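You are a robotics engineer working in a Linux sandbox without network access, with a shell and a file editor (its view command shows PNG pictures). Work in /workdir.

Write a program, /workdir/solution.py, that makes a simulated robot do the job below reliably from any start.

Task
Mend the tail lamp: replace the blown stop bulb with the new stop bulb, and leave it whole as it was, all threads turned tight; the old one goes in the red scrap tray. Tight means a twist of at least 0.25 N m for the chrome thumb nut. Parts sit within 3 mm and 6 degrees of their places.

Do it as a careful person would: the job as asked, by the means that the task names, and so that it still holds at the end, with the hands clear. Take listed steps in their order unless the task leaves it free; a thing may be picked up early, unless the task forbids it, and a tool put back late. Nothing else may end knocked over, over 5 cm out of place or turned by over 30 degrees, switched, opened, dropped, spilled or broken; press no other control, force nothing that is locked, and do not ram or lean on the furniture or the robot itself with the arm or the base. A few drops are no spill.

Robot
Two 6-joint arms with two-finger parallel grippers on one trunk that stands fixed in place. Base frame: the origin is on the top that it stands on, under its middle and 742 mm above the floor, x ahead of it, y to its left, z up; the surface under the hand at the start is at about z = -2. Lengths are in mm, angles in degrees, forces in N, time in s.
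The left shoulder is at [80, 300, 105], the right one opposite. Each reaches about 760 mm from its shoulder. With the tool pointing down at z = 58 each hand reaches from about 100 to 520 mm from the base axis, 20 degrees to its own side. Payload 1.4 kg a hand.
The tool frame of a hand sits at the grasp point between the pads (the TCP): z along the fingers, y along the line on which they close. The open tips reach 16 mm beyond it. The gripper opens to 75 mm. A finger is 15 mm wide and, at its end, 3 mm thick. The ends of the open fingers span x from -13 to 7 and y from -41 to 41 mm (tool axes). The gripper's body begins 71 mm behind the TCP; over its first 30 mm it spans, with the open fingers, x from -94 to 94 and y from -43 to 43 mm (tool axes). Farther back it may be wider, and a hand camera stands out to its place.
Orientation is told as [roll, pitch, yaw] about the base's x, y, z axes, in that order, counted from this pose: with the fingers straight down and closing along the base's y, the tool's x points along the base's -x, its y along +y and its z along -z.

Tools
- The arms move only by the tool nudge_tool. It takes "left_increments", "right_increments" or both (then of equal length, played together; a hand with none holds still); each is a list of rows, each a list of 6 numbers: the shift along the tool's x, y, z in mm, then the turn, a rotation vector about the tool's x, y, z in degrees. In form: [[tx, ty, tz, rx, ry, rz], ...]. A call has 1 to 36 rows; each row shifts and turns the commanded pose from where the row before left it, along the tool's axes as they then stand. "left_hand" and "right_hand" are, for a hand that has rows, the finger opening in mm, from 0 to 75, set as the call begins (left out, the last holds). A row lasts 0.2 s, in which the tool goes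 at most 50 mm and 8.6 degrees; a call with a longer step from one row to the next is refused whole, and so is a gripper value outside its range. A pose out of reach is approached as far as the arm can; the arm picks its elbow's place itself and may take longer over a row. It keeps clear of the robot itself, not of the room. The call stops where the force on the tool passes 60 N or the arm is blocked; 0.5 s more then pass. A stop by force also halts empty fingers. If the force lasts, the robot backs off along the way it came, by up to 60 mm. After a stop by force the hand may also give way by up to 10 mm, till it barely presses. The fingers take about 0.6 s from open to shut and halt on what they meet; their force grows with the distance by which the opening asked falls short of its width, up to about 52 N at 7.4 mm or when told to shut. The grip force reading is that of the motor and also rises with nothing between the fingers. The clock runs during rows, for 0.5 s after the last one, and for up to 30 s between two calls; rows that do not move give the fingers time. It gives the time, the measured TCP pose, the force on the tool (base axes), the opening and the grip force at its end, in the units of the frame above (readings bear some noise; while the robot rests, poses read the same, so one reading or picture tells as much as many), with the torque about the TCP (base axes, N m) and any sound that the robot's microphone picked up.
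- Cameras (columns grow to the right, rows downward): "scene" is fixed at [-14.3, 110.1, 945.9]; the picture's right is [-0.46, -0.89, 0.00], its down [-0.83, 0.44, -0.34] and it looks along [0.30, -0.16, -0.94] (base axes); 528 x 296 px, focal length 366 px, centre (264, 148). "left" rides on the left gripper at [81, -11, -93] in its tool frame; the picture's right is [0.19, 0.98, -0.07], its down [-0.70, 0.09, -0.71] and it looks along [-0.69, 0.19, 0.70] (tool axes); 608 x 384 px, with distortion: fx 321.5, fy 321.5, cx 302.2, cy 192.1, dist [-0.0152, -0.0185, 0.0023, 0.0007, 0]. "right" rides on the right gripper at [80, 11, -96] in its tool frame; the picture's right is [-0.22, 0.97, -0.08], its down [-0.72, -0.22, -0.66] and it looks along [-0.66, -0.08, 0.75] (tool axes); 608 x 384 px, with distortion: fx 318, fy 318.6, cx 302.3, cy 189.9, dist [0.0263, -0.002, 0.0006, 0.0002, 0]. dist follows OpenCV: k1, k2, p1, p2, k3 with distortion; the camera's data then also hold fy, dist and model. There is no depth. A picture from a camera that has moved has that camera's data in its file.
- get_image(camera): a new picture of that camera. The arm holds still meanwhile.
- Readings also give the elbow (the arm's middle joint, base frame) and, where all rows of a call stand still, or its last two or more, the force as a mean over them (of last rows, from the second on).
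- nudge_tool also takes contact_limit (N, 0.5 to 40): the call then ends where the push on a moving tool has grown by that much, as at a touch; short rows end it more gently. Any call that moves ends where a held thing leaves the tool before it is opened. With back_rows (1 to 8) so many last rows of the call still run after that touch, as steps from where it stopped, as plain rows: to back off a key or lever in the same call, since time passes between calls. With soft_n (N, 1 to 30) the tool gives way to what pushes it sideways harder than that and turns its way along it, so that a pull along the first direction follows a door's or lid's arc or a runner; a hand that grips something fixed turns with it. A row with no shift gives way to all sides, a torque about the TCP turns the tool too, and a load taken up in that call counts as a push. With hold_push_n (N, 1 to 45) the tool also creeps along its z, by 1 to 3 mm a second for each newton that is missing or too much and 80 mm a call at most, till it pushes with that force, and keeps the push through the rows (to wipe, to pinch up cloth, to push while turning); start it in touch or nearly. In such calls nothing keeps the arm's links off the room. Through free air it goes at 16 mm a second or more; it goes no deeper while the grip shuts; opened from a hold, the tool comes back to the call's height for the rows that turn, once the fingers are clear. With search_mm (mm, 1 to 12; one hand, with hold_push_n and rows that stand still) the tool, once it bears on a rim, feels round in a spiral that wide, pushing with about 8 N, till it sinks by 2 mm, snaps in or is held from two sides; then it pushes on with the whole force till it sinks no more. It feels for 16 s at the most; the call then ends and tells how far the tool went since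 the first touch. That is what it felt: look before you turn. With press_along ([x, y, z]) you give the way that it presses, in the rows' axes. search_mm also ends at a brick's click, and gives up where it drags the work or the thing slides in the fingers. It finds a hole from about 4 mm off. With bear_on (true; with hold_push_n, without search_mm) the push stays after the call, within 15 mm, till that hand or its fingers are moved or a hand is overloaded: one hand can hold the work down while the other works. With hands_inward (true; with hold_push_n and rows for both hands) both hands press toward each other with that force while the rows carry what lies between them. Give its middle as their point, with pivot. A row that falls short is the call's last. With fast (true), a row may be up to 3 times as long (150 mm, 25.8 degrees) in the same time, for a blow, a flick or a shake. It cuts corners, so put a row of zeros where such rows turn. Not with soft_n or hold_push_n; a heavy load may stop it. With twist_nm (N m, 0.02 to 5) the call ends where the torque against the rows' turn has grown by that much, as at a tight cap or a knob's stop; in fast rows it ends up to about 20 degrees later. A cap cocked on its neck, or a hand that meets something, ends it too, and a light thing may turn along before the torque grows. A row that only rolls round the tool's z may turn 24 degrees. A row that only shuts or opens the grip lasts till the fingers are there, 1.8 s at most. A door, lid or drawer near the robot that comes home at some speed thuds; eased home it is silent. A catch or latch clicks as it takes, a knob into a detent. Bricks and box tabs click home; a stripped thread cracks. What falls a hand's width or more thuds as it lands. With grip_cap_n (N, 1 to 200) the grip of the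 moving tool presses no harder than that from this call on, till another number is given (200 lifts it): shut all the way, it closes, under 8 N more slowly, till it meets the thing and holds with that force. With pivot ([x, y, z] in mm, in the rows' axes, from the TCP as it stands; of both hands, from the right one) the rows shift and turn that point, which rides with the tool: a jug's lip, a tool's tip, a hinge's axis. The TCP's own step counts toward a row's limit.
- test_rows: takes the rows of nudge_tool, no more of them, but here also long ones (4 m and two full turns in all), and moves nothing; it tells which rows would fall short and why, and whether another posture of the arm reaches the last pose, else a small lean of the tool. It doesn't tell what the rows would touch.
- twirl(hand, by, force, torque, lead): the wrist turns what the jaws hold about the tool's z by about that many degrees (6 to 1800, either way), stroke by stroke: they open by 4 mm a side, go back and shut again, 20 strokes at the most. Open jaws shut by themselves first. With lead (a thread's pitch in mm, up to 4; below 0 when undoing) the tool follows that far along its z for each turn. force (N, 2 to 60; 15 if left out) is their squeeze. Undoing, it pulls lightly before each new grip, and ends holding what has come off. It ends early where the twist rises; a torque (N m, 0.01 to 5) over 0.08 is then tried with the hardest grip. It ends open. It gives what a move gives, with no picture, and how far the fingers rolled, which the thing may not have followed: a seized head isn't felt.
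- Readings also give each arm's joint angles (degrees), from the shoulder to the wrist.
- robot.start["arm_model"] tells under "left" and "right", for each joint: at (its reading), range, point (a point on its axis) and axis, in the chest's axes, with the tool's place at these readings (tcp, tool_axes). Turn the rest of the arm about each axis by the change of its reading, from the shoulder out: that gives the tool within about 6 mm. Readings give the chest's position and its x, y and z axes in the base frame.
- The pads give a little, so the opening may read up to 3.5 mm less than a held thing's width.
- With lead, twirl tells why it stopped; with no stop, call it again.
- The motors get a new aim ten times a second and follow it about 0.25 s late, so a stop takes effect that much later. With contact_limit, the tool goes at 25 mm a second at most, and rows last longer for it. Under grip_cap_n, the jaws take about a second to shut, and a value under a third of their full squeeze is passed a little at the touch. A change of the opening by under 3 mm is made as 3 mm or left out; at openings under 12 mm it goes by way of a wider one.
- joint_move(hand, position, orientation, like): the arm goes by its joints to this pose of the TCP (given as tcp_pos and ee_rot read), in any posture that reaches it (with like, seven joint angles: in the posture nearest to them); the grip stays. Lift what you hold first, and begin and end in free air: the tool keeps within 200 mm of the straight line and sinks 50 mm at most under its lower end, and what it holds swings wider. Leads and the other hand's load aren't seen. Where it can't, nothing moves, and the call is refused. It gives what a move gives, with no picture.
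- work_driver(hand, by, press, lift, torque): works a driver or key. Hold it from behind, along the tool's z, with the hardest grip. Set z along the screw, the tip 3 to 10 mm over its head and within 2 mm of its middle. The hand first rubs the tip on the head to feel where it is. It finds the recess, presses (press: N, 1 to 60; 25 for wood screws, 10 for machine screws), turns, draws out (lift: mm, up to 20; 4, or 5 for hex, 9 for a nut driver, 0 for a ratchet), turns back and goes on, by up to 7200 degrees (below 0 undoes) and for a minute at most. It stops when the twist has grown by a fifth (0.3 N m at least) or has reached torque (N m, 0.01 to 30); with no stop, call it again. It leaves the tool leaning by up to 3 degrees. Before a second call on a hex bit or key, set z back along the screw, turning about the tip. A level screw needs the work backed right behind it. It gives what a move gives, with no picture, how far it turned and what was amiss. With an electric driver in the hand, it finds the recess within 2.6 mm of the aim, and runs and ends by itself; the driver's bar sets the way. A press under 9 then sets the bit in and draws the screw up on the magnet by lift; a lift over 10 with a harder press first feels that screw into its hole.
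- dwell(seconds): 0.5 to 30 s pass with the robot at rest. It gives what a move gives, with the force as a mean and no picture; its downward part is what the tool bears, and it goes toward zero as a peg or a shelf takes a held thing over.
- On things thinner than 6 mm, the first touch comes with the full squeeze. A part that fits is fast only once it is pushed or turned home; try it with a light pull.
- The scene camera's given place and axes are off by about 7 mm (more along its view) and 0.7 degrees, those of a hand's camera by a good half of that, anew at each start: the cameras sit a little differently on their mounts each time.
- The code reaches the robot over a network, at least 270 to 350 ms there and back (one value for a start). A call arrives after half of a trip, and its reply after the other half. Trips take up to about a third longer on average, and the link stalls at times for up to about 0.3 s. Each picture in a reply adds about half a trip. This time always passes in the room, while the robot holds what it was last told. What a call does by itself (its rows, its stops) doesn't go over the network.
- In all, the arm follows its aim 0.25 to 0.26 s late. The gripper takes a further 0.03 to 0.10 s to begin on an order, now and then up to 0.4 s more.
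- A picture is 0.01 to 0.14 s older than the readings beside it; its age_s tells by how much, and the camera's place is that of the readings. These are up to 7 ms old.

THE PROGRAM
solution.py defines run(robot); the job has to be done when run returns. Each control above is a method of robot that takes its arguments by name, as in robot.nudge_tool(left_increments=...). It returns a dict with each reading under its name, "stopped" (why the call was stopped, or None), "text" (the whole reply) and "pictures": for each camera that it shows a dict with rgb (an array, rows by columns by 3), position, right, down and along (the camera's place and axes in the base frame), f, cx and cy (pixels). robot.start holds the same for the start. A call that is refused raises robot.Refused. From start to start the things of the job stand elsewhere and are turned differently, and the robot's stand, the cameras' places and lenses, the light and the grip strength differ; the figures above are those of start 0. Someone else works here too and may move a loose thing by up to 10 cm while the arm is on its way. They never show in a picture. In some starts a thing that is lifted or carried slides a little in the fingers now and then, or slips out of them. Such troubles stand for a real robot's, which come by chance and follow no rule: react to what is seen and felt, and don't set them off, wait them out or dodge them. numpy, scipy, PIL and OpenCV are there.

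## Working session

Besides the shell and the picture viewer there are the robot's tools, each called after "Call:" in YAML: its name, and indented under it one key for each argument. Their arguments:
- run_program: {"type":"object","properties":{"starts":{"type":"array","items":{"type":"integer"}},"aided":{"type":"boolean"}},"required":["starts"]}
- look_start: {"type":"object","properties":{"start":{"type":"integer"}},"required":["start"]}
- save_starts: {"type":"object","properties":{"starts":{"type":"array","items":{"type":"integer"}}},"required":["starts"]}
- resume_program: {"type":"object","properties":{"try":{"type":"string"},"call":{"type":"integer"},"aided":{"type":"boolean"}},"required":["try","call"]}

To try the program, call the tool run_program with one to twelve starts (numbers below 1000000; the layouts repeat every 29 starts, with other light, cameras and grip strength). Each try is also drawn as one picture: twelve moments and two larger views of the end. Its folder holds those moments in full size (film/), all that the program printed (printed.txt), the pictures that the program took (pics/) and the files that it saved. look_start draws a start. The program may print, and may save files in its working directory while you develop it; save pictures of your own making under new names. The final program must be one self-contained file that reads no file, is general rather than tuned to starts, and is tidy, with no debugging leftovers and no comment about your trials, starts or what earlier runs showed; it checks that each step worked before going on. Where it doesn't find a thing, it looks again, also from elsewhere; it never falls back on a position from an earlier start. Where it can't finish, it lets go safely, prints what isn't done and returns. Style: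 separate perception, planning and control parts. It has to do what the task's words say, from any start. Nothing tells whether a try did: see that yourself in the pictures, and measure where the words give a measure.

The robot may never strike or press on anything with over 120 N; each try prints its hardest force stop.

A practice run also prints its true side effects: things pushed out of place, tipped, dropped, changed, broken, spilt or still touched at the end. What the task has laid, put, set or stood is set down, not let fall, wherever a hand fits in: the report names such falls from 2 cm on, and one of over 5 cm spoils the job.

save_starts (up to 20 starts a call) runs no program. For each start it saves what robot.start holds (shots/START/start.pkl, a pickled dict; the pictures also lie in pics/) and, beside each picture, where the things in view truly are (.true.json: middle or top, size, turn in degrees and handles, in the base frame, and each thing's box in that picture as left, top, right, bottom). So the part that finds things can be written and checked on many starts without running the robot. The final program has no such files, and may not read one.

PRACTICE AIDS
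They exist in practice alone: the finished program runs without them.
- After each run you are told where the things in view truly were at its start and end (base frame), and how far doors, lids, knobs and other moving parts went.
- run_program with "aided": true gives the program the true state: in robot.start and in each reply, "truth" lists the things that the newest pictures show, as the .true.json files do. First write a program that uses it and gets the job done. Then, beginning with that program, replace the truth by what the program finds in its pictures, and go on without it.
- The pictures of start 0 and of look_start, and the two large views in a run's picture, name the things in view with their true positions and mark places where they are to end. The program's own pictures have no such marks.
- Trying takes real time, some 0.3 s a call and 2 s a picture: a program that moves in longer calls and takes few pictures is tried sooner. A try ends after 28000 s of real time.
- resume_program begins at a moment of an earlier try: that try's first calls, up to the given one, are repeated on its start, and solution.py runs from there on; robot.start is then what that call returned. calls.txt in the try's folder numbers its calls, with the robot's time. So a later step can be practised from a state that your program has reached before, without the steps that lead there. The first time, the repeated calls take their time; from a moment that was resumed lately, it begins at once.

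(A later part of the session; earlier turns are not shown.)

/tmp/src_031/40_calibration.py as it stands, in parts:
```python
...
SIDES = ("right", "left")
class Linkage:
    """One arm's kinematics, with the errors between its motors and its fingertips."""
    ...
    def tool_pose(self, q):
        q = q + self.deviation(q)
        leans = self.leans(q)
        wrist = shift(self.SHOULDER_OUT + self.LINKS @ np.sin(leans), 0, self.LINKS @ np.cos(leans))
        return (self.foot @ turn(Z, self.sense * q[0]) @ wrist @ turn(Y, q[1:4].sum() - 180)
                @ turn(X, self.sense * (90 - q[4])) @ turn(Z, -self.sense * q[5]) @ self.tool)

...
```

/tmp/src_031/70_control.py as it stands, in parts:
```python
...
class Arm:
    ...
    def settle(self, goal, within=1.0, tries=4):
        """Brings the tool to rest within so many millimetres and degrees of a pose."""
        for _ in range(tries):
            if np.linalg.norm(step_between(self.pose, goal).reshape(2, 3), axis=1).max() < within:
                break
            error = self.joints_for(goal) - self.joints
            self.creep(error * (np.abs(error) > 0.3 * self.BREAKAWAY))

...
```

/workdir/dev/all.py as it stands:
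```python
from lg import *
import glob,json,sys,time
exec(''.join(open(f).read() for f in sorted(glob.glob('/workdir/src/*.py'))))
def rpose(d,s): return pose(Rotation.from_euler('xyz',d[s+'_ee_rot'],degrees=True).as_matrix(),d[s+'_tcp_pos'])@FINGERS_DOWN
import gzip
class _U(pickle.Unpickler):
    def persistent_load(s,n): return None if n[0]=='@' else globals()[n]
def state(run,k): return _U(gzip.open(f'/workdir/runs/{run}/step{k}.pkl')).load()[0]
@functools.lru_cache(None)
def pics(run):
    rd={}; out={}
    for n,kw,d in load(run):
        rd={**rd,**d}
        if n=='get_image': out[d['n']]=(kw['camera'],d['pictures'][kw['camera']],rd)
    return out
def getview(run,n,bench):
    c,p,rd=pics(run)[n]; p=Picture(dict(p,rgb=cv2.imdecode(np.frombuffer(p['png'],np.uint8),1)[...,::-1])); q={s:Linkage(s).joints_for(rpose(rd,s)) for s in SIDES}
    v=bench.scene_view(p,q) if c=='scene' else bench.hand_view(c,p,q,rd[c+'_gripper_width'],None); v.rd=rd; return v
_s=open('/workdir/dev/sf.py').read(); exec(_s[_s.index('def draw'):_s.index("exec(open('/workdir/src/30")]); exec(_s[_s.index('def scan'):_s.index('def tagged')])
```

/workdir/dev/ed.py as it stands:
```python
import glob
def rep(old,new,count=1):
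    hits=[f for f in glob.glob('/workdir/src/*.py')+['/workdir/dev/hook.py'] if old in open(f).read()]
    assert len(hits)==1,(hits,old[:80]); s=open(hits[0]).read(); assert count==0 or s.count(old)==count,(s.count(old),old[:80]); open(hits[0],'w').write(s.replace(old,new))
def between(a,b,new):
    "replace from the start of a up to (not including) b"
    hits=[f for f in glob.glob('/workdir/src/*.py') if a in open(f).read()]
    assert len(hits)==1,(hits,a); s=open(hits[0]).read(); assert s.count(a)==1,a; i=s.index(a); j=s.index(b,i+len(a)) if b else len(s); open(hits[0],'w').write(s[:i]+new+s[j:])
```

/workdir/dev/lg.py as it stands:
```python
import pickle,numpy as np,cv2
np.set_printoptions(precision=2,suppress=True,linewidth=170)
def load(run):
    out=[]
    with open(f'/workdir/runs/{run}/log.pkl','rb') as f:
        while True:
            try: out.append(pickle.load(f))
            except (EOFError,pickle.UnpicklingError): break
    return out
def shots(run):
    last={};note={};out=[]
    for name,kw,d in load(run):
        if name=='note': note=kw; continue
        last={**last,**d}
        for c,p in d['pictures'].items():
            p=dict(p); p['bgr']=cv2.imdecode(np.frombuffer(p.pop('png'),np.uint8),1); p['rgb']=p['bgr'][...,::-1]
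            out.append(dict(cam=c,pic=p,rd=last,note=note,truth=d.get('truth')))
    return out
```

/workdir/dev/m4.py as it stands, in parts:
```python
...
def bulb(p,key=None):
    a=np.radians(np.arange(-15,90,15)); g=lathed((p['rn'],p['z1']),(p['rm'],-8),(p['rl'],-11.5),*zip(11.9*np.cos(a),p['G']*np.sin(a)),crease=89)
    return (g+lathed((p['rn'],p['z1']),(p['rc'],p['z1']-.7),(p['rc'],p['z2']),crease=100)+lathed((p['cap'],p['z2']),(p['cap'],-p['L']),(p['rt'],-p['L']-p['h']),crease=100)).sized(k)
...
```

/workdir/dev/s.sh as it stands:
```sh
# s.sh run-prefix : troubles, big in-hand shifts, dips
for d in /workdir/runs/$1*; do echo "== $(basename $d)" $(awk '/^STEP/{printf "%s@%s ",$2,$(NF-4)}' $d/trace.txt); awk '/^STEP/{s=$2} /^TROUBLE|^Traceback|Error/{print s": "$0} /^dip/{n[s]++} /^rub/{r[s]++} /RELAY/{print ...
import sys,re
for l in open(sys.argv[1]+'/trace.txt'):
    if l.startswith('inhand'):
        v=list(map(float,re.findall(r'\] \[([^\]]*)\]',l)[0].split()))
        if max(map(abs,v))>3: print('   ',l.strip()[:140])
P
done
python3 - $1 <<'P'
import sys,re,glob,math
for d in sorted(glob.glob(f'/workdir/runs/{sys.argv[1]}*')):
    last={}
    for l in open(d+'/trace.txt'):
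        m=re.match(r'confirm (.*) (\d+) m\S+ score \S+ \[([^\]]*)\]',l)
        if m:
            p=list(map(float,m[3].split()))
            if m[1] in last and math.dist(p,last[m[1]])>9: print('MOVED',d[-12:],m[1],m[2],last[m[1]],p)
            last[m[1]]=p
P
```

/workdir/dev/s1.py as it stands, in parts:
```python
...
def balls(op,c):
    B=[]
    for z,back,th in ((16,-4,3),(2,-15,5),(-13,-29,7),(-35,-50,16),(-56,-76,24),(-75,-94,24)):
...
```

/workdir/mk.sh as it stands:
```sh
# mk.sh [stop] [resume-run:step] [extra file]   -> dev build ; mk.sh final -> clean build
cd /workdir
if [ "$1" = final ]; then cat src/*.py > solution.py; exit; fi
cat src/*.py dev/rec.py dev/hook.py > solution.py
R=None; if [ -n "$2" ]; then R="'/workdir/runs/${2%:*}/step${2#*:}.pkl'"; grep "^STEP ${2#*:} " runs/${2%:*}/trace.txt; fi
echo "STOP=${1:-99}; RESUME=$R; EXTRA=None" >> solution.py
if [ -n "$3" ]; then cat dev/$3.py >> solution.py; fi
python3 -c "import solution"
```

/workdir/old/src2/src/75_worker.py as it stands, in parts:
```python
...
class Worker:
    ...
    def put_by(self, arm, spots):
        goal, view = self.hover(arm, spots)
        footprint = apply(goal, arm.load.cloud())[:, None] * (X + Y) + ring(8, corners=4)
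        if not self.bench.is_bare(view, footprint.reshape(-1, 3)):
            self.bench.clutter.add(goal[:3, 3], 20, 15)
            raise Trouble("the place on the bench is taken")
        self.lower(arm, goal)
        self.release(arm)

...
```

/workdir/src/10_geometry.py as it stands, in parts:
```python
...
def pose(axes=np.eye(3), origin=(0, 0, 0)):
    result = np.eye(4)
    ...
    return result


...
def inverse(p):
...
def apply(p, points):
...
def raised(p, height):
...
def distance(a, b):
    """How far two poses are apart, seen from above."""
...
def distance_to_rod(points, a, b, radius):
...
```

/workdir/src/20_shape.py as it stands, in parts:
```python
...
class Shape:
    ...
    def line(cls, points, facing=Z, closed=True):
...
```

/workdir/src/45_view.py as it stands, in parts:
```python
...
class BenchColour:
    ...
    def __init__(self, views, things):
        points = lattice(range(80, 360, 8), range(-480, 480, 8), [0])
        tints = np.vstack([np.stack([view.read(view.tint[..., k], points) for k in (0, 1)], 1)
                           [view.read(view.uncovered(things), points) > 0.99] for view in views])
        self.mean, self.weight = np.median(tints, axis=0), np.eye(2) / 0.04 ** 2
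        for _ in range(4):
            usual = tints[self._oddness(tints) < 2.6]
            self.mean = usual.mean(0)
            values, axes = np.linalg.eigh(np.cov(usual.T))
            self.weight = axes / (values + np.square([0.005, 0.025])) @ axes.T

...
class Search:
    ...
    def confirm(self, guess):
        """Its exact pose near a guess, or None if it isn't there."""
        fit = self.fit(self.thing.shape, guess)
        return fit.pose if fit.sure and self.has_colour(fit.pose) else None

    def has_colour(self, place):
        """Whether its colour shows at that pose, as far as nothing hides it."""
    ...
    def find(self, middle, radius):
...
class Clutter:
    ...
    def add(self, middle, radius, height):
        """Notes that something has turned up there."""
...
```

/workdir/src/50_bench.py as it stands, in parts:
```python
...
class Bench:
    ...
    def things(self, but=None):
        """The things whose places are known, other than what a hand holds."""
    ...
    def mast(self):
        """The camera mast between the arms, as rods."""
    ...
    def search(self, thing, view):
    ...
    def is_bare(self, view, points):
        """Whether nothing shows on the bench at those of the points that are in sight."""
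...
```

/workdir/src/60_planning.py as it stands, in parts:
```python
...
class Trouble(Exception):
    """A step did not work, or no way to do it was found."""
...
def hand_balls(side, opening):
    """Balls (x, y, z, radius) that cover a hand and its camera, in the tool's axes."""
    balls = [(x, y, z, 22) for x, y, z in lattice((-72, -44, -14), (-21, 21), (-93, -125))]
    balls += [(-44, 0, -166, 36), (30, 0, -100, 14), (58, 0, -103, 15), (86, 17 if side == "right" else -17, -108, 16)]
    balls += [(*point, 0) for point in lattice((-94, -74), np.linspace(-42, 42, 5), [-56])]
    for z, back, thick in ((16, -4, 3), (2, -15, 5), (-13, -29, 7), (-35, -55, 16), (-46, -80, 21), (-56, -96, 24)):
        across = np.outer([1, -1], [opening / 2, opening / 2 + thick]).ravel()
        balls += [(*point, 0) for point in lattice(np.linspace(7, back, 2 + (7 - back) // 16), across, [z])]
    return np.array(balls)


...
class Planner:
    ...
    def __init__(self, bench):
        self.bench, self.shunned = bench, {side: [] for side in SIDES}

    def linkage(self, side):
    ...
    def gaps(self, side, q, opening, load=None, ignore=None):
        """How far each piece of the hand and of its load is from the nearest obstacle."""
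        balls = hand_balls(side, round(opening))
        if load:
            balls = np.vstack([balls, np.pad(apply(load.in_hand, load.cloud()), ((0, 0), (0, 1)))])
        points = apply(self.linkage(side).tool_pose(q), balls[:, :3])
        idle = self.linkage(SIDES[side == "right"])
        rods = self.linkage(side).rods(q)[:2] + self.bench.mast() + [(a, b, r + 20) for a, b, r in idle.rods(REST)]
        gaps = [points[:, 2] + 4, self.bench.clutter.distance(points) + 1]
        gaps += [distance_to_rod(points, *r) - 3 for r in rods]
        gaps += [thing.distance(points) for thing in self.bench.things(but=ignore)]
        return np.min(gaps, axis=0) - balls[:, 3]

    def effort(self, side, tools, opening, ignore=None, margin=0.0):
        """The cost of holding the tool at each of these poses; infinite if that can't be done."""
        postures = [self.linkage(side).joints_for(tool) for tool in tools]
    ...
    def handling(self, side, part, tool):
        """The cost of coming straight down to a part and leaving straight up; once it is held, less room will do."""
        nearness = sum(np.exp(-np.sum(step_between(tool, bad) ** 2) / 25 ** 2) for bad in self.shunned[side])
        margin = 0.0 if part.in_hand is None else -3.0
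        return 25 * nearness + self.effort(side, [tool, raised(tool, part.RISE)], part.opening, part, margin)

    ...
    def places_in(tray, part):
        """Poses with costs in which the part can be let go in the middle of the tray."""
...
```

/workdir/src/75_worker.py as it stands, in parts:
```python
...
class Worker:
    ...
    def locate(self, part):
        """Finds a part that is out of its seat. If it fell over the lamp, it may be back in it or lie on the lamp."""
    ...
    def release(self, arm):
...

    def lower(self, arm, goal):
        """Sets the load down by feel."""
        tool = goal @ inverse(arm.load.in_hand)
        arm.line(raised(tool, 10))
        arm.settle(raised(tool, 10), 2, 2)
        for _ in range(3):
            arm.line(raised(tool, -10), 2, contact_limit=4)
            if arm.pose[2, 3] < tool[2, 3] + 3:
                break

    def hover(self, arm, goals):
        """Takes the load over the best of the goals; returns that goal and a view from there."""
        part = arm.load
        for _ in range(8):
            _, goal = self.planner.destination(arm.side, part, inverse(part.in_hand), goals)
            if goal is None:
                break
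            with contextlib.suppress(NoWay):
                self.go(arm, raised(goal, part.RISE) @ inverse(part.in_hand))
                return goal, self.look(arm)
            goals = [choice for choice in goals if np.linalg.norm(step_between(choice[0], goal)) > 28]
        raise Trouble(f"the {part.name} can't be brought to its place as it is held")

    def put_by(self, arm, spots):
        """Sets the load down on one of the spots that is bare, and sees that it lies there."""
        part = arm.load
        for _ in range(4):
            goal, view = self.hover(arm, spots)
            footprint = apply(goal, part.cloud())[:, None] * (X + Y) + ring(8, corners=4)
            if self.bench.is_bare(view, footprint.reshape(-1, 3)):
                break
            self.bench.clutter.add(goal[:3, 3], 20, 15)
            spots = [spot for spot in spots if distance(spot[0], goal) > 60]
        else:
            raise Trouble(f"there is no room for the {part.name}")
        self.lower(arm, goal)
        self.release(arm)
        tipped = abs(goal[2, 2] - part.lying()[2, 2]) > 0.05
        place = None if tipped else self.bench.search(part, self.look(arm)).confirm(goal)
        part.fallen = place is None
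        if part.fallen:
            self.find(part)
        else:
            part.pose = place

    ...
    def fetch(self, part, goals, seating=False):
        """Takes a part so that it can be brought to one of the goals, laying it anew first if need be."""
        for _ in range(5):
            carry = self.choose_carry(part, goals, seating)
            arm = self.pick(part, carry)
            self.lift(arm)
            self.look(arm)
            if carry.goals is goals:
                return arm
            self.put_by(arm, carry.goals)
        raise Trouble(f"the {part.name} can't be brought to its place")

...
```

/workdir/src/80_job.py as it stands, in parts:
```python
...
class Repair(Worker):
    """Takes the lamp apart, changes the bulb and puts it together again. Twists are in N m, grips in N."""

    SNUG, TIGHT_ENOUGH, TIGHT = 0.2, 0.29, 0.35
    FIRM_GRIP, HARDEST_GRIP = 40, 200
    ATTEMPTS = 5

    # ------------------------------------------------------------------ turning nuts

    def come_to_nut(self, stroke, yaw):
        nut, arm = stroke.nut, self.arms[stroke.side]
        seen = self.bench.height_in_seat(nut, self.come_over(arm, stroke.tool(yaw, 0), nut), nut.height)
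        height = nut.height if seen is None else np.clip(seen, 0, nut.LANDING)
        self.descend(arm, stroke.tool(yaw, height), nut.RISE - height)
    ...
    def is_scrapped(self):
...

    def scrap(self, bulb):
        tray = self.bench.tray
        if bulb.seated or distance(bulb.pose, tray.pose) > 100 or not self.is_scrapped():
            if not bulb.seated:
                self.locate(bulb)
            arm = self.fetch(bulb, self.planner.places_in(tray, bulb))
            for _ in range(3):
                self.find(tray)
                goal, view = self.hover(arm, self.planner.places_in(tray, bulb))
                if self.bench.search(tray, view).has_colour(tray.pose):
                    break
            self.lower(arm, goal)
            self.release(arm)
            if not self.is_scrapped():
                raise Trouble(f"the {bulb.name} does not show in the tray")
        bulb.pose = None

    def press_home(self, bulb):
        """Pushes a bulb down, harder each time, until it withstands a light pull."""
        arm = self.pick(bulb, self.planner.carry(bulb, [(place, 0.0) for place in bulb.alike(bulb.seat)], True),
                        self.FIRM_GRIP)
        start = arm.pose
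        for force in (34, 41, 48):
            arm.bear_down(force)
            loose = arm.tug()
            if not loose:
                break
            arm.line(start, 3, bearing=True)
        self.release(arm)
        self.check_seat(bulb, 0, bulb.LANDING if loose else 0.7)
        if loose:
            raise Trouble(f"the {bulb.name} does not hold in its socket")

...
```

```bash
cd /workdir/dev && cat > e1.py <<'E'
from ed import *
rep('''    for z, back, thick in ((16, -4, 3), (2, -15, 5), (-13, -29, 7), (-35, -55, 16), (-46, -80, 21), (-56, -96, 24)):
''','''    for z, back, thick in ((16, -4, 3), (9, -9, 4), (2, -15, 5), (-5, -21, 6), (-13, -29, 7), (-20, -37, 10),
                           (-28, -46, 13), (-35, -55, 16), (-46, -80, 21), (-56, -96, 24)):
''')
rep('''        gaps += [thing.distance(points) for thing in self.bench.things(but=ignore)]
''','''        gaps += [thing.distance(points) for thing in self.bench.things(but=ignore)]
        # The robot keeps clear of itself by its readings, so these have to stay clear of the mast too.
        as_read = apply(self.bench.calibration.stand @ self.nominal[side].tool_pose(q), balls[:, :3])
        gaps.append(distance_to_rod(as_read, *self.bench.mast()[0]) + 2)
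''')
rep('''        self.bench, self.shunned = bench, {side: [] for side in SIDES}
''','''        self.bench, self.nominal = bench, {side: Linkage(side) for side in SIDES}
        self.shunned = {side: [] for side in SIDES}  # tool poses that a hand has failed to get to
''')
rep('''        margin = 0.0 if part.in_hand is None else -3.0
        return 25 * nearness''','''        if nearness > 1.3:
            return np.inf
        margin = 0.0 if part.in_hand is None else -3.0
        return 40 * nearness''')
rep('''        """Its exact pose near a guess, or None if it isn't there."""
        fit = self.fit(self.thing.shape, guess)
        return fit.pose if fit.sure and self.has_colour(fit.pose) else None
''','''        """Its exact pose near a guess, or None if it isn't there. If that place is hidden, the guess stands."""
        fit = self.fit(self.thing.shape, guess)
        if fit.count < 35:
            return guess
        return fit.pose if fit.sure and self.has_colour(fit.pose) else None
''')
between('    def lower(self, arm, goal):','    def hover(','''    def set_down(self, arm, goal):
        """Lowers the load by feel and lets go; draws back with it if it doesn't get down. Tells whether it did."""
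        tool = goal @ inverse(arm.load.in_hand)
        arm.line(raised(tool, 10))
        arm.settle(raised(tool, 10), 2, 2)
        for slack in (3, 3, 14):
            arm.line(raised(tool, -10), 2, contact_limit=4)
            if arm.pose[2, 3] < tool[2, 3] + slack:
                self.release(arm)
                return True
        arm.line(raised(tool, arm.load.RISE))
        self.planner.shunned[arm.side].append(tool)
        return False

''')
rep('''        for _ in range(4):
            goal, view = self.hover(arm, spots)''','''        for _ in range(5):
            goal, view = self.hover(arm, spots)''')
rep('''            if self.bench.is_bare(view, footprint.reshape(-1, 3)):
                break
            self.bench.clutter.add(goal[:3, 3], 20, 15)
''','''            if not self.bench.is_bare(view, footprint.reshape(-1, 3)):
                self.bench.clutter.add(goal[:3, 3], 20, 15)
            elif self.set_down(arm, goal):
                break
''')
rep('''        self.lower(arm, goal)
        self.release(arm)
        tipped''','''        tipped''')
between('    def scrap(self, bulb):','    def press_home','''    def put_in_tray(self, arm):
        """Looks for the tray anew each time; once that has been done thrice, its colour needn't show from above."""
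        tray, part = self.bench.tray, arm.load
        for tries in range(6):
            self.find(tray)
            goal, view = self.hover(arm, self.planner.places_in(tray, part))
            if (tries > 1 or self.bench.search(tray, view).has_colour(tray.pose)) and self.set_down(arm, goal):
                return
        raise Trouble(f"the {part.name} can't be laid in the tray")

    def scrap(self, bulb):
        tray = self.bench.tray
        if bulb.seated or distance(bulb.pose, tray.pose) > 100 or not self.is_scrapped():
            if not bulb.seated:
                self.locate(bulb)
            self.put_in_tray(self.fetch(bulb, self.planner.places_in(tray, bulb)))
            if not self.is_scrapped():
                raise Trouble(f"the {bulb.name} does not show in the tray")
        bulb.pose = None

''')
rep('ATTEMPTS = 5','ATTEMPTS = 7')
E
python3 e1.py; cd ..; grep -h -B7 '^release surround \[[^]]* 1[67]\.' runs/0[23]*/trace.txt | cut -c1-170; grep -l '^release surround \[[^]]* 1[67]\.[0-9 ]\]' runs/0[23]*/trace.txt; grep -h '^confirm.* m[0-9.]*/[0-9]' runs/0[23]*/trace.txt | python3 -c "
import sys,re,collections
D=collections.defaultdict(list)
for l in sys.stdin:
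    m=re.match(r'confirm (\w+).*? m\S+/(\d+) score \S+ (NO)?',l); D[m[1],bool(m[3])].append(int(m[2]))
for k,v in sorted(D.items()): print(k,len(v),sorted(v)[:9])"
```

```text
  #200 nudge right=5 t=662.1 [ 280.7 -315.    30.7] [-0.8  1.  64.1] [0.6 0.8 7.2] w 56.6 37.0 
  #201 nudge right=4 t=663.8 [ 280.8 -315.1   30.4] [-0.9  1.1 64.2] [-0.3  1.3 14.3] w 56.6 36.3 
  #202 nudge right=4 t=665.6 [ 280.8 -315.5   29.8] [-0.9  1.1 64.1] [-1.9  2.9 18.6] w 56.6 37.0 
  settled [ 0.43 -0.14  5.54 -0.15  0.29 -0.13]
  #203 nudge contact_limit=4 right=15 t=667.3 [ 280.  -314.4   31. ] [-0.6  0.9 64.2] [ 0.  -0.3 -0.8] w 56.6 36.2 >> stopped in row 4 (right hand): the force on the tool
  #204 nudge contact_limit=4 right=15 t=668.9 [ 281.  -313.9   31.1] [-0.7  0.8 64.2] [-0.2  0.3  0.2] w 56.6 36.7 >> stopped in row 4 (right hand): the force on the tool
  #205 nudge contact_limit=4 right=15 t=670.6 [ 281.  -313.8   30.8] [-0.8  0.8 64.1] [-0.2  0.7  0.2] w 56.6 36.9 >> stopped in row 4 (right hand): the force on the tool
release surround [ 280.4 -317.7   16.6] tilt 0.6 yaw 63.3 vs seat [  34.   -279.88  -35.83]
runs/020_start120/trace.txt
('new', False) 113 [13, 17, 58, 58, 58, 66, 67, 69, 69]
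('new', True) 5 [0, 0, 0, 11, 86]
('nut', False) 183 [27, 46, 53, 53, 53, 53, 54, 54, 54]
('nut', True) 13 [0, 0, 11, 13, 71, 74, 75, 76, 77]
('red', False) 93 [30, 109, 131, 144, 145, 146, 148, 149, 151]
('red', True) 13 [0, 0, 0, 0, 104, 139, 153, 170, 179]
('scrap', False) 16 [156, 188, 190, 209, 218, 220, 250, 264, 294]
('scrap', True) 10 [218, 220, 324, 327, 334, 345, 358, 358, 365]
('surround', False) 79 [260, 272, 280, 280, 286, 288, 291, 292, 295]
('surround', True) 1 [311]
```

```bash
cd /workdir && sed -i 's/for slack in (3, 3, 14)/for slack in (3, 3, 12)/' src/75_worker.py && sh mk.sh; sed -i "s/^def state(run,k): return \(.*\)$/def state(run,k):\n    j=\1; j.planner=Planner(j.bench); return j/" dev/all.py
```

```text
(no output)
```

Call:
run_program:
  starts: [175,202,209,213,205,207,211,215]
  aided: true

```text
start 175: the program ran to its end; ended at 1769 s after 628 calls; force stops 0; side effects: none; picture: runs/034_start175/film.png
truly, at the start (base frame, mm): amber tail lens middle [207.0, 160.0, 67.0], turned -97.0 degrees; red tail lens middle [197.0, 80.0, 67.0], turned -97.0 degrees; chrome lamp surround middle [202.0, 120.0, 56.0], turned -97.0 degrees; new stop bulb middle [140.0, 141.0, 8.0], turned 125.0 degrees; chrome thumb nut middle [217.0, 236.0, 68.0], turned 50.0 degrees; chrome thumb nut middle [187.0, 4.0, 68.0], turned -97.0 degrees; red scrap tray inside top [247.0, 306.0, 2.0], turned 127.0 degrees; red scrap tray middle [247.0, 306.0, 11.0], turned 127.0 degrees; insulating tape roll middle [455.0, -453.0, 6.0], turned -87.0 degrees; primer aerosol middle [437.0, -555.0, 98.0], turned -100.0 degrees; tail lamp leaflet middle [466.0, 80.0, 129.0], turned -88.0 degrees; spares block middle [151.0, -220.0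, 9.0], turned -98.0 degrees; bearing grease tub middle [612.0, 607.0, 37.0], turned -17.0 degrees
truly, at the end (base frame, mm): amber tail lens middle [207.0, 160.0, 67.0], turned -97.0 degrees; red tail lens middle [197.0, 80.0, 67.0], turned -97.0 degrees; chrome lamp surround middle [201.0, 119.0, 55.0], turned -97.0 degrees; chrome thumb nut middle [217.0, 236.0, 68.0], turned -158.0 degrees; chrome thumb nut middle [187.0, 4.0, 68.0], turned -79.0 degrees; blown stop bulb middle [247.0, 316.0, 13.0], turned 16.0 degrees; red scrap tray inside top [247.0, 306.0, 2.0], turned 127.0 degrees; red scrap tray middle [247.0, 306.0, 11.0], turned 127.0 degrees; spares block middle [151.0, -220.0, 9.0], turned -98.0 degrees; primer aerosol middle [437.0, -555.0, 98.0], turned -100.0 degrees; insulating tape roll middle [455.0, -453.0, 6.0], turned -87.0 degrees

start 202: the program ran to its end; ended at 1632 s after 588 calls; force stops 0; side effects: none; picture: runs/034_start202/film.png
truly, at the start (base frame, mm): amber tail lens middle [294.0, 100.0, 65.0], turned -134.0 degrees; red tail lens middle [238.0, 43.0, 65.0], turned -134.0 degrees; chrome lamp surround middle [266.0, 72.0, 54.0], turned -134.0 degrees; new stop bulb middle [87.0, 2.0, 7.0], turned 172.0 degrees; chrome thumb nut middle [347.0, 154.0, 66.0], turned 90.0 degrees; chrome thumb nut middle [186.0, -11.0, 66.0], turned 36.0 degrees; red scrap tray inside top [501.0, 284.0, 0.0], turned -144.0 degrees; red scrap tray middle [501.0, 284.0, 9.0], turned -144.0 degrees; tail lamp leaflet middle [412.0, -113.0, 125.0], turned -116.0 degrees; spares block middle [98.0, -141.0, 27.0], turned 83.0 degrees
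truly, at the end (base frame, mm): amber tail lens middle [294.0, 100.0, 65.0], turned -134.0 degrees; red tail lens middle [239.0, 43.0, 65.0], turned -134.0 degrees; chrome lamp surround middle [266.0, 71.0, 54.0], turned -134.0 degrees; chrome thumb nut middle [347.0, 154.0, 66.0], turned 170.0 degrees; chrome thumb nut middle [186.0, -11.0, 66.0], turned -119.0 degrees; blown stop bulb middle [499.0, 283.0, 11.0], turned 101.0 degrees; red scrap tray inside top [504.0, 285.0, 0.0], turned -144.0 degrees; insulating tape roll middle [196.0, -504.0, 7.0], turned -111.0 degrees; primer aerosol middle [102.0, -633.0, 96.0], turned -147.0 degrees; spares block middle [98.0, -141.0, 27.0], turned 83.0 degrees; tail lamp leaflet middle [412.0, -113.0, 125.0], turned -116.0 degrees; red scrap tray middle [504.0, 285.0, 9.0], turned -144.0 degrees

start 209: the program ran to its end; ended at 1592 s after 571 calls; force stops 0; side effects: none; picture: runs/034_start209/film.png
truly, at the start (base frame, mm): amber tail lens middle [193.0, 211.0, 72.0], turned -99.0 degrees; red tail lens middle [180.0, 127.0, 72.0], turned -99.0 degrees; chrome lamp surround middle [186.0, 169.0, 60.0], turned -99.0 degrees; new stop bulb middle [262.0, -31.0, 10.0], turned 63.0 degrees; chrome thumb nut middle [205.0, 291.0, 73.0], turned 40.0 degrees; chrome thumb nut middle [167.0, 46.0, 73.0], turned -99.0 degrees; insulating tape roll middle [439.0, -357.0, 9.0], turned 49.0 degrees; red scrap tray middle [243.0, 350.0, 11.0], turned 165.0 degrees; tail lamp leaflet middle [442.0, 236.0, 122.0], turned -85.0 degrees; primer aerosol middle [401.0, -461.0, 92.0], turned -122.0 degrees; spares block middle [157.0, -88.0, 31.0], turned -134.0 degrees
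truly, at the end (base frame, mm): amber tail lens middle [193.0, 211.0, 72.0], turned -99.0 degrees; red tail lens middle [179.0, 126.0, 72.0], turned -99.0 degrees; chrome lamp surround middle [186.0, 170.0, 60.0], turned -99.0 degrees; chrome thumb nut middle [205.0, 291.0, 73.0], turned -42.0 degrees; chrome thumb nut middle [167.0, 46.0, 73.0], turned -135.0 degrees; blown stop bulb middle [240.0, 350.0, 14.0], turned -109.0 degrees; red scrap tray inside top [243.0, 350.0, 3.0], turned 165.0 degrees; red scrap tray middle [243.0, 350.0, 11.0], turned 165.0 degrees; primer aerosol middle [401.0, -461.0, 92.0], turned -122.0 degrees; insulating tape roll middle [439.0, -357.0, 9.0], turned 49.0 degrees; tail lamp leaflet middle [442.0, 236.0, 122.0], turned -85.0 degrees; spares block middle [157.0, -88.0, 31.0], turned -134.0 degrees

start 213: the program ran to its end; ended at 1649 s after 590 calls; force stops 0; side effects: none; picture: runs/034_start213/film.png
truly, at the start (base frame, mm): amber tail lens middle [295.0, -44.0, 59.0], turned -104.0 degrees; red tail lens middle [277.0, -118.0, 59.0], turned -104.0 degrees; chrome lamp surround middle [286.0, -81.0, 49.0], turned -104.0 degrees; new stop bulb middle [340.0, -73.0, 4.0], turned -93.0 degrees; chrome thumb nut middle [312.0, 26.0, 61.0], turned 109.0 degrees; chrome thumb nut middle [260.0, -188.0, 61.0], turned -170.0 degrees; red scrap tray inside top [407.0, 213.0, -2.0], turned -109.0 degrees; red scrap tray middle [407.0, 213.0, 6.0], turned -109.0 degrees; tail lamp leaflet middle [572.0, -127.0, 130.0], turned -98.0 degrees; insulating tape roll middle [473.0, -627.0, 4.0], turned -144.0 degrees; bearing grease tub middle [716.0, 451.0, 35.0], turned -76.0 degrees
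truly, at the end (base frame, mm): amber tail lens middle [295.0, -44.0, 59.0], turned -104.0 degrees; red tail lens middle [277.0, -118.0, 59.0], turned -104.0 degrees; chrome lamp surround middle [285.0, -81.0, 49.0], turned -104.0 degrees; chrome thumb nut middle [312.0, 26.0, 60.0], turned 136.0 degrees; chrome thumb nut middle [260.0, -188.0, 60.0], turned -109.0 degrees; blown stop bulb middle [410.0, 221.0, 8.0], turned -21.0 degrees; red scrap tray inside top [407.0, 213.0, -2.0], turned -109.0 degrees; spares block middle [182.0, -416.0, 5.0], turned -123.0 degrees; red scrap tray middle [407.0, 213.0, 6.0], turned -109.0 degrees; insulating tape roll middle [473.0, -627.0, 4.0], turned -144.0 degrees

start 205: the program ran to its end; ended at 1764 s after 639 calls; force stops 0; side effects: none; picture: runs/034_start205/film.png
truly, at the start (base frame, mm): amber tail lens middle [248.0, 218.0, 61.0], turned -91.0 degrees; red tail lens middle [247.0, 141.0, 61.0], turned -91.0 degrees; chrome lamp surround middle [247.0, 180.0, 50.0], turned -91.0 degrees; new stop bulb middle [335.0, 166.0, 5.0], turned -139.0 degrees; chrome thumb nut middle [246.0, 67.0, 62.0], turned -48.0 degrees; red scrap tray inside top [293.0, 488.0, -2.0], turned -104.0 degrees; tail lamp leaflet middle [512.0, 213.0, 125.0], turned -96.0 degrees; insulating tape roll middle [567.0, -338.0, 4.0], turned -104.0 degrees; red scrap tray middle [293.0, 488.0, 6.0], turned -104.0 degrees; primer aerosol middle [608.0, -448.0, 92.0], turned -87.0 degrees; spares block middle [253.0, -92.0, 6.0], turned -127.0 degrees
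truly, at the end (base frame, mm): amber tail lens middle [248.0, 218.0, 61.0], turned -91.0 degrees; red tail lens middle [247.0, 141.0, 61.0], turned -91.0 degrees; chrome lamp surround middle [247.0, 179.0, 50.0], turned -90.0 degrees; chrome thumb nut middle [249.0, 292.0, 61.0], turned 137.0 degrees; chrome thumb nut middle [246.0, 67.0, 61.0], turned -94.0 degrees; red scrap tray middle [294.0, 489.0, 6.0], turned -104.0 degrees; spares block middle [253.0, -92.0, 6.0], turned -127.0 degrees; tail lamp leaflet middle [512.0, 213.0, 125.0], turned -96.0 degrees

start 207: the program ran to its end; ended at 1734 s after 631 calls; force stops 0; side effects: none; picture: runs/034_start207/film.png
truly, at the start (base frame, mm): amber tail lens middle [242.0, 6.0, 64.0], turned -86.0 degrees; red tail lens middle [247.0, -72.0, 64.0], turned -86.0 degrees; chrome lamp surround middle [245.0, -33.0, 53.0], turned -86.0 degrees; new stop bulb middle [353.0, 15.0, 6.0], turned 148.0 degrees; chrome thumb nut middle [237.0, 80.0, 66.0], turned -154.0 degrees; chrome thumb nut middle [252.0, -147.0, 64.0], turned -86.0 degrees; red scrap tray inside top [251.0, 179.0, 0.0], turned -109.0 degrees; red scrap tray middle [251.0, 179.0, 9.0], turned -109.0 degrees; tail lamp leaflet middle [497.0, -83.0, 122.0], turned -90.0 degrees; insulating tape roll middle [595.0, -515.0, 6.0], turned -85.0 degrees; bearing grease tub middle [553.0, 624.0, 37.0], turned -78.0 degrees; primer aerosol middle [578.0, -627.0, 88.0], turned -94.0 degrees
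truly, at the end (base frame, mm): amber tail lens middle [242.0, 6.0, 64.0], turned -86.0 degrees; red tail lens middle [247.0, -72.0, 64.0], turned -86.0 degrees; chrome lamp surround middle [246.0, -34.0, 53.0], turned -86.0 degrees; chrome thumb nut middle [237.0, 80.0, 64.0], turned -104.0 degrees; chrome thumb nut middle [252.0, -147.0, 64.0], turned -81.0 degrees; blown stop bulb middle [251.0, 182.0, 11.0], turned -21.0 degrees; red scrap tray inside top [252.0, 182.0, 0.0], turned -109.0 degrees; spares block middle [223.0, -373.0, 8.0], turned -118.0 degrees; red scrap tray middle [252.0, 182.0, 9.0], turned -109.0 degrees

start 211: the program ran to its end; ended at 1679 s after 620 calls; force stops 0; side effects: none; picture: runs/034_start211/film.png
truly, at the start (base frame, mm): amber tail lens middle [299.0, 162.0, 65.0], turned -105.0 degrees; red tail lens middle [278.0, 83.0, 65.0], turned -105.0 degrees; chrome lamp surround middle [288.0, 122.0, 54.0], turned -105.0 degrees; new stop bulb middle [380.0, -54.0, 6.0], turned 75.0 degrees; chrome thumb nut middle [318.0, 237.0, 66.0], turned -105.0 degrees; chrome thumb nut middle [258.0, 7.0, 66.0], turned -105.0 degrees; red scrap tray inside top [393.0, 305.0, -1.0], turned 160.0 degrees; red scrap tray middle [393.0, 305.0, 8.0], turned 160.0 degrees; insulating tape roll middle [432.0, -418.0, 5.0], turned 50.0 degrees; spares block middle [255.0, -187.0, 7.0], turned -80.0 degrees; primer aerosol middle [443.0, -563.0, 99.0], turned -135.0 degrees; tail lamp leaflet middle [608.0, 116.0, 119.0], turned -107.0 degrees
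truly, at the end (base frame, mm): amber tail lens middle [298.0, 162.0, 65.0], turned -105.0 degrees; red tail lens middle [278.0, 83.0, 65.0], turned -104.0 degrees; chrome lamp surround middle [289.0, 121.0, 54.0], turned -105.0 degrees; chrome thumb nut middle [318.0, 237.0, 66.0], turned -112.0 degrees; chrome thumb nut middle [258.0, 7.0, 66.0], turned 108.0 degrees; blown stop bulb middle [395.0, 305.0, 10.0], turned 38.0 degrees; red scrap tray inside top [397.0, 304.0, -1.0], turned 160.0 degrees; spares block middle [255.0, -187.0, 7.0], turned -80.0 degrees; primer aerosol middle [443.0, -563.0, 99.0], turned -135.0 degrees; insulating tape roll middle [432.0, -418.0, 5.0], turned 50.0 degrees; red scrap tray middle [397.0, 304.0, 8.0], turned 160.0 degrees

start 215: the program ran to its end; ended at 1642 s after 613 calls; force stops 0; side effects: none; picture: runs/034_start215/film.png
truly, at the start (base frame, mm): amber tail lens middle [273.0, -50.0, 61.0], turned -80.0 degrees; red tail lens middle [286.0, -124.0, 61.0], turned -80.0 degrees; chrome lamp surround middle [279.0, -87.0, 50.0], turned -80.0 degrees; new stop bulb middle [364.0, -222.0, 6.0], turned 8.0 degrees; chrome thumb nut middle [261.0, 20.0, 61.0], turned -80.0 degrees; chrome thumb nut middle [298.0, -194.0, 61.0], turned -80.0 degrees; red scrap tray inside top [242.0, 202.0, 0.0], turned -93.0 degrees; spares block middle [359.0, -376.0, 7.0], turned -78.0 degrees; red scrap tray middle [242.0, 202.0, 8.0], turned -93.0 degrees; bearing grease tub middle [472.0, 543.0, 41.0], turned -15.0 degrees; tail lamp leaflet middle [536.0, -32.0, 126.0], turned -76.0 degrees; insulating tape roll middle [716.0, -559.0, 6.0], turned -110.0 degrees
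truly, at the end (base frame, mm): amber tail lens middle [273.0, -50.0, 61.0], turned -80.0 degrees; red tail lens middle [286.0, -124.0, 61.0], turned -80.0 degrees; chrome lamp surround middle [279.0, -86.0, 50.0], turned -80.0 degrees; chrome thumb nut middle [261.0, 20.0, 61.0], turned -109.0 degrees; chrome thumb nut middle [298.0, -194.0, 61.0], turned -8.0 degrees; blown stop bulb middle [242.0, 208.0, 10.0], turned 48.0 degrees; red scrap tray inside top [243.0, 204.0, 0.0], turned -93.0 degrees; spares block middle [359.0, -376.0, 7.0], turned -78.0 degrees; red scrap tray middle [243.0, 204.0, 8.0], turned -93.0 degrees; bearing grease tub middle [472.0, 543.0, 41.0], turned -15.0 degrees
```

```bash
cd /workdir; cp -r src /tmp/src_034; sh dev/s.sh 034 | grep -v -e inhand -e 'MOVED.*new bulb' -e RELAY | cut -c1-120; python3 - <<'E'
import sys; sys.path.insert(0,'/workdir/dev')
from lg import *
print([(d.get('n'),t['centre']) for n,kw,d in load('034_start205') for t in d.get('truth') or [] if 'blown' in t['name']][-1])
E
```

```text
== 034_start175 0@0 1@39 2@118 3@199 4@222 5@244 6@272 7@342 8@383 9@414 10@524 11@627
7: TROUBLE 347 the red lens is no longer where it was
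dips6=1/ dips7=1/ dips8=1/1 dips9=1/ dips10=1/ 
== 034_start202 0@0 1@39 2@115 3@183 4@225 5@248 6@272 7@336 8@363 9@395 10@487 11@587
3: #198 >> stopped in row 13 (left hand): the held thing left the tool; the commanded pose is now the measured one
3: TROUBLE 198 the surround slipped out of the fingers
3: TROUBLE TROUBLE 198 the surround slipped out of the fingers
dips6=1/ dips7=1/ dips8=1/ dips9=1/ dips10=1/ 
== 034_start205 0@0 1@38 2@121 3@203 4@225 5@246 6@273 7@342 8@379 9@413 10@535 11@638
dips6=1/ dips7=1/ dips8=1/1 dips9=1/ dips10=1/ 
== 034_start207 0@0 1@36 2@108 3@201 4@221 5@240 6@262 7@336 8@370 9@402 10@515 11@630
dips6=1/ dips7=1/ dips8=1/ dips9=2/1 dips10=1/ 
== 034_start209 0@0 1@38 2@101 3@172 4@192 5@212 6@238 7@313 8@347 9@383 10@482 11@570
dips6=1/1 dips7=1/1 dips8=1/ dips9=1/ dips10=1/ 
== 034_start211 0@0 1@36 2@101 3@177 4@199 5@221 6@244 7@323 8@353 9@389 10@492 11@619
dips6=1/1 dips7=1/ dips8=1/ dips9=1/ dips10=4/3 
== 034_start213 0@0 1@43 2@104 3@167 4@191 5@209 6@238 7@304 8@333 9@368 10@449 11@589
10: TROUBLE 488 the nut at the amber end does not sit right
dips6=1/1 dips7=1/1 dips8=1/ dips9=1/ dips10=2/1 
== 034_start215 0@0 1@37 2@110 3@188 4@213 5@233 6@259 7@347 8@375 9@401 10@511 11@612
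dips6=2/1 dips7=1/ dips8=1/ dips9=1/ dips10=1/ 
MOVED 034_start175 red lens 351 [337.6, 419.7, -0.6] [367.8, 501.6, -1.1]
MOVED 034_start205 red lens 349 [189.0, 536.5, 1.4] [155.4, 603.1, 0.7]
MOVED 034_start213 nut at the amber end 497 [309.1, 103.0, -0.8] [313.2, 19.3, 63.5]
(564, [294.0, 489.0, 8.0])
```

```bash
cd /workdir && sh mk.sh final && python3 -c "import solution" && grep -c '' solution.py && grep -n -e truth -e 'open(' -e 'print(' solution.py
```

```text
2517
2512:                print(f"Not done: {name}, and what follows it ({trouble}).")
```

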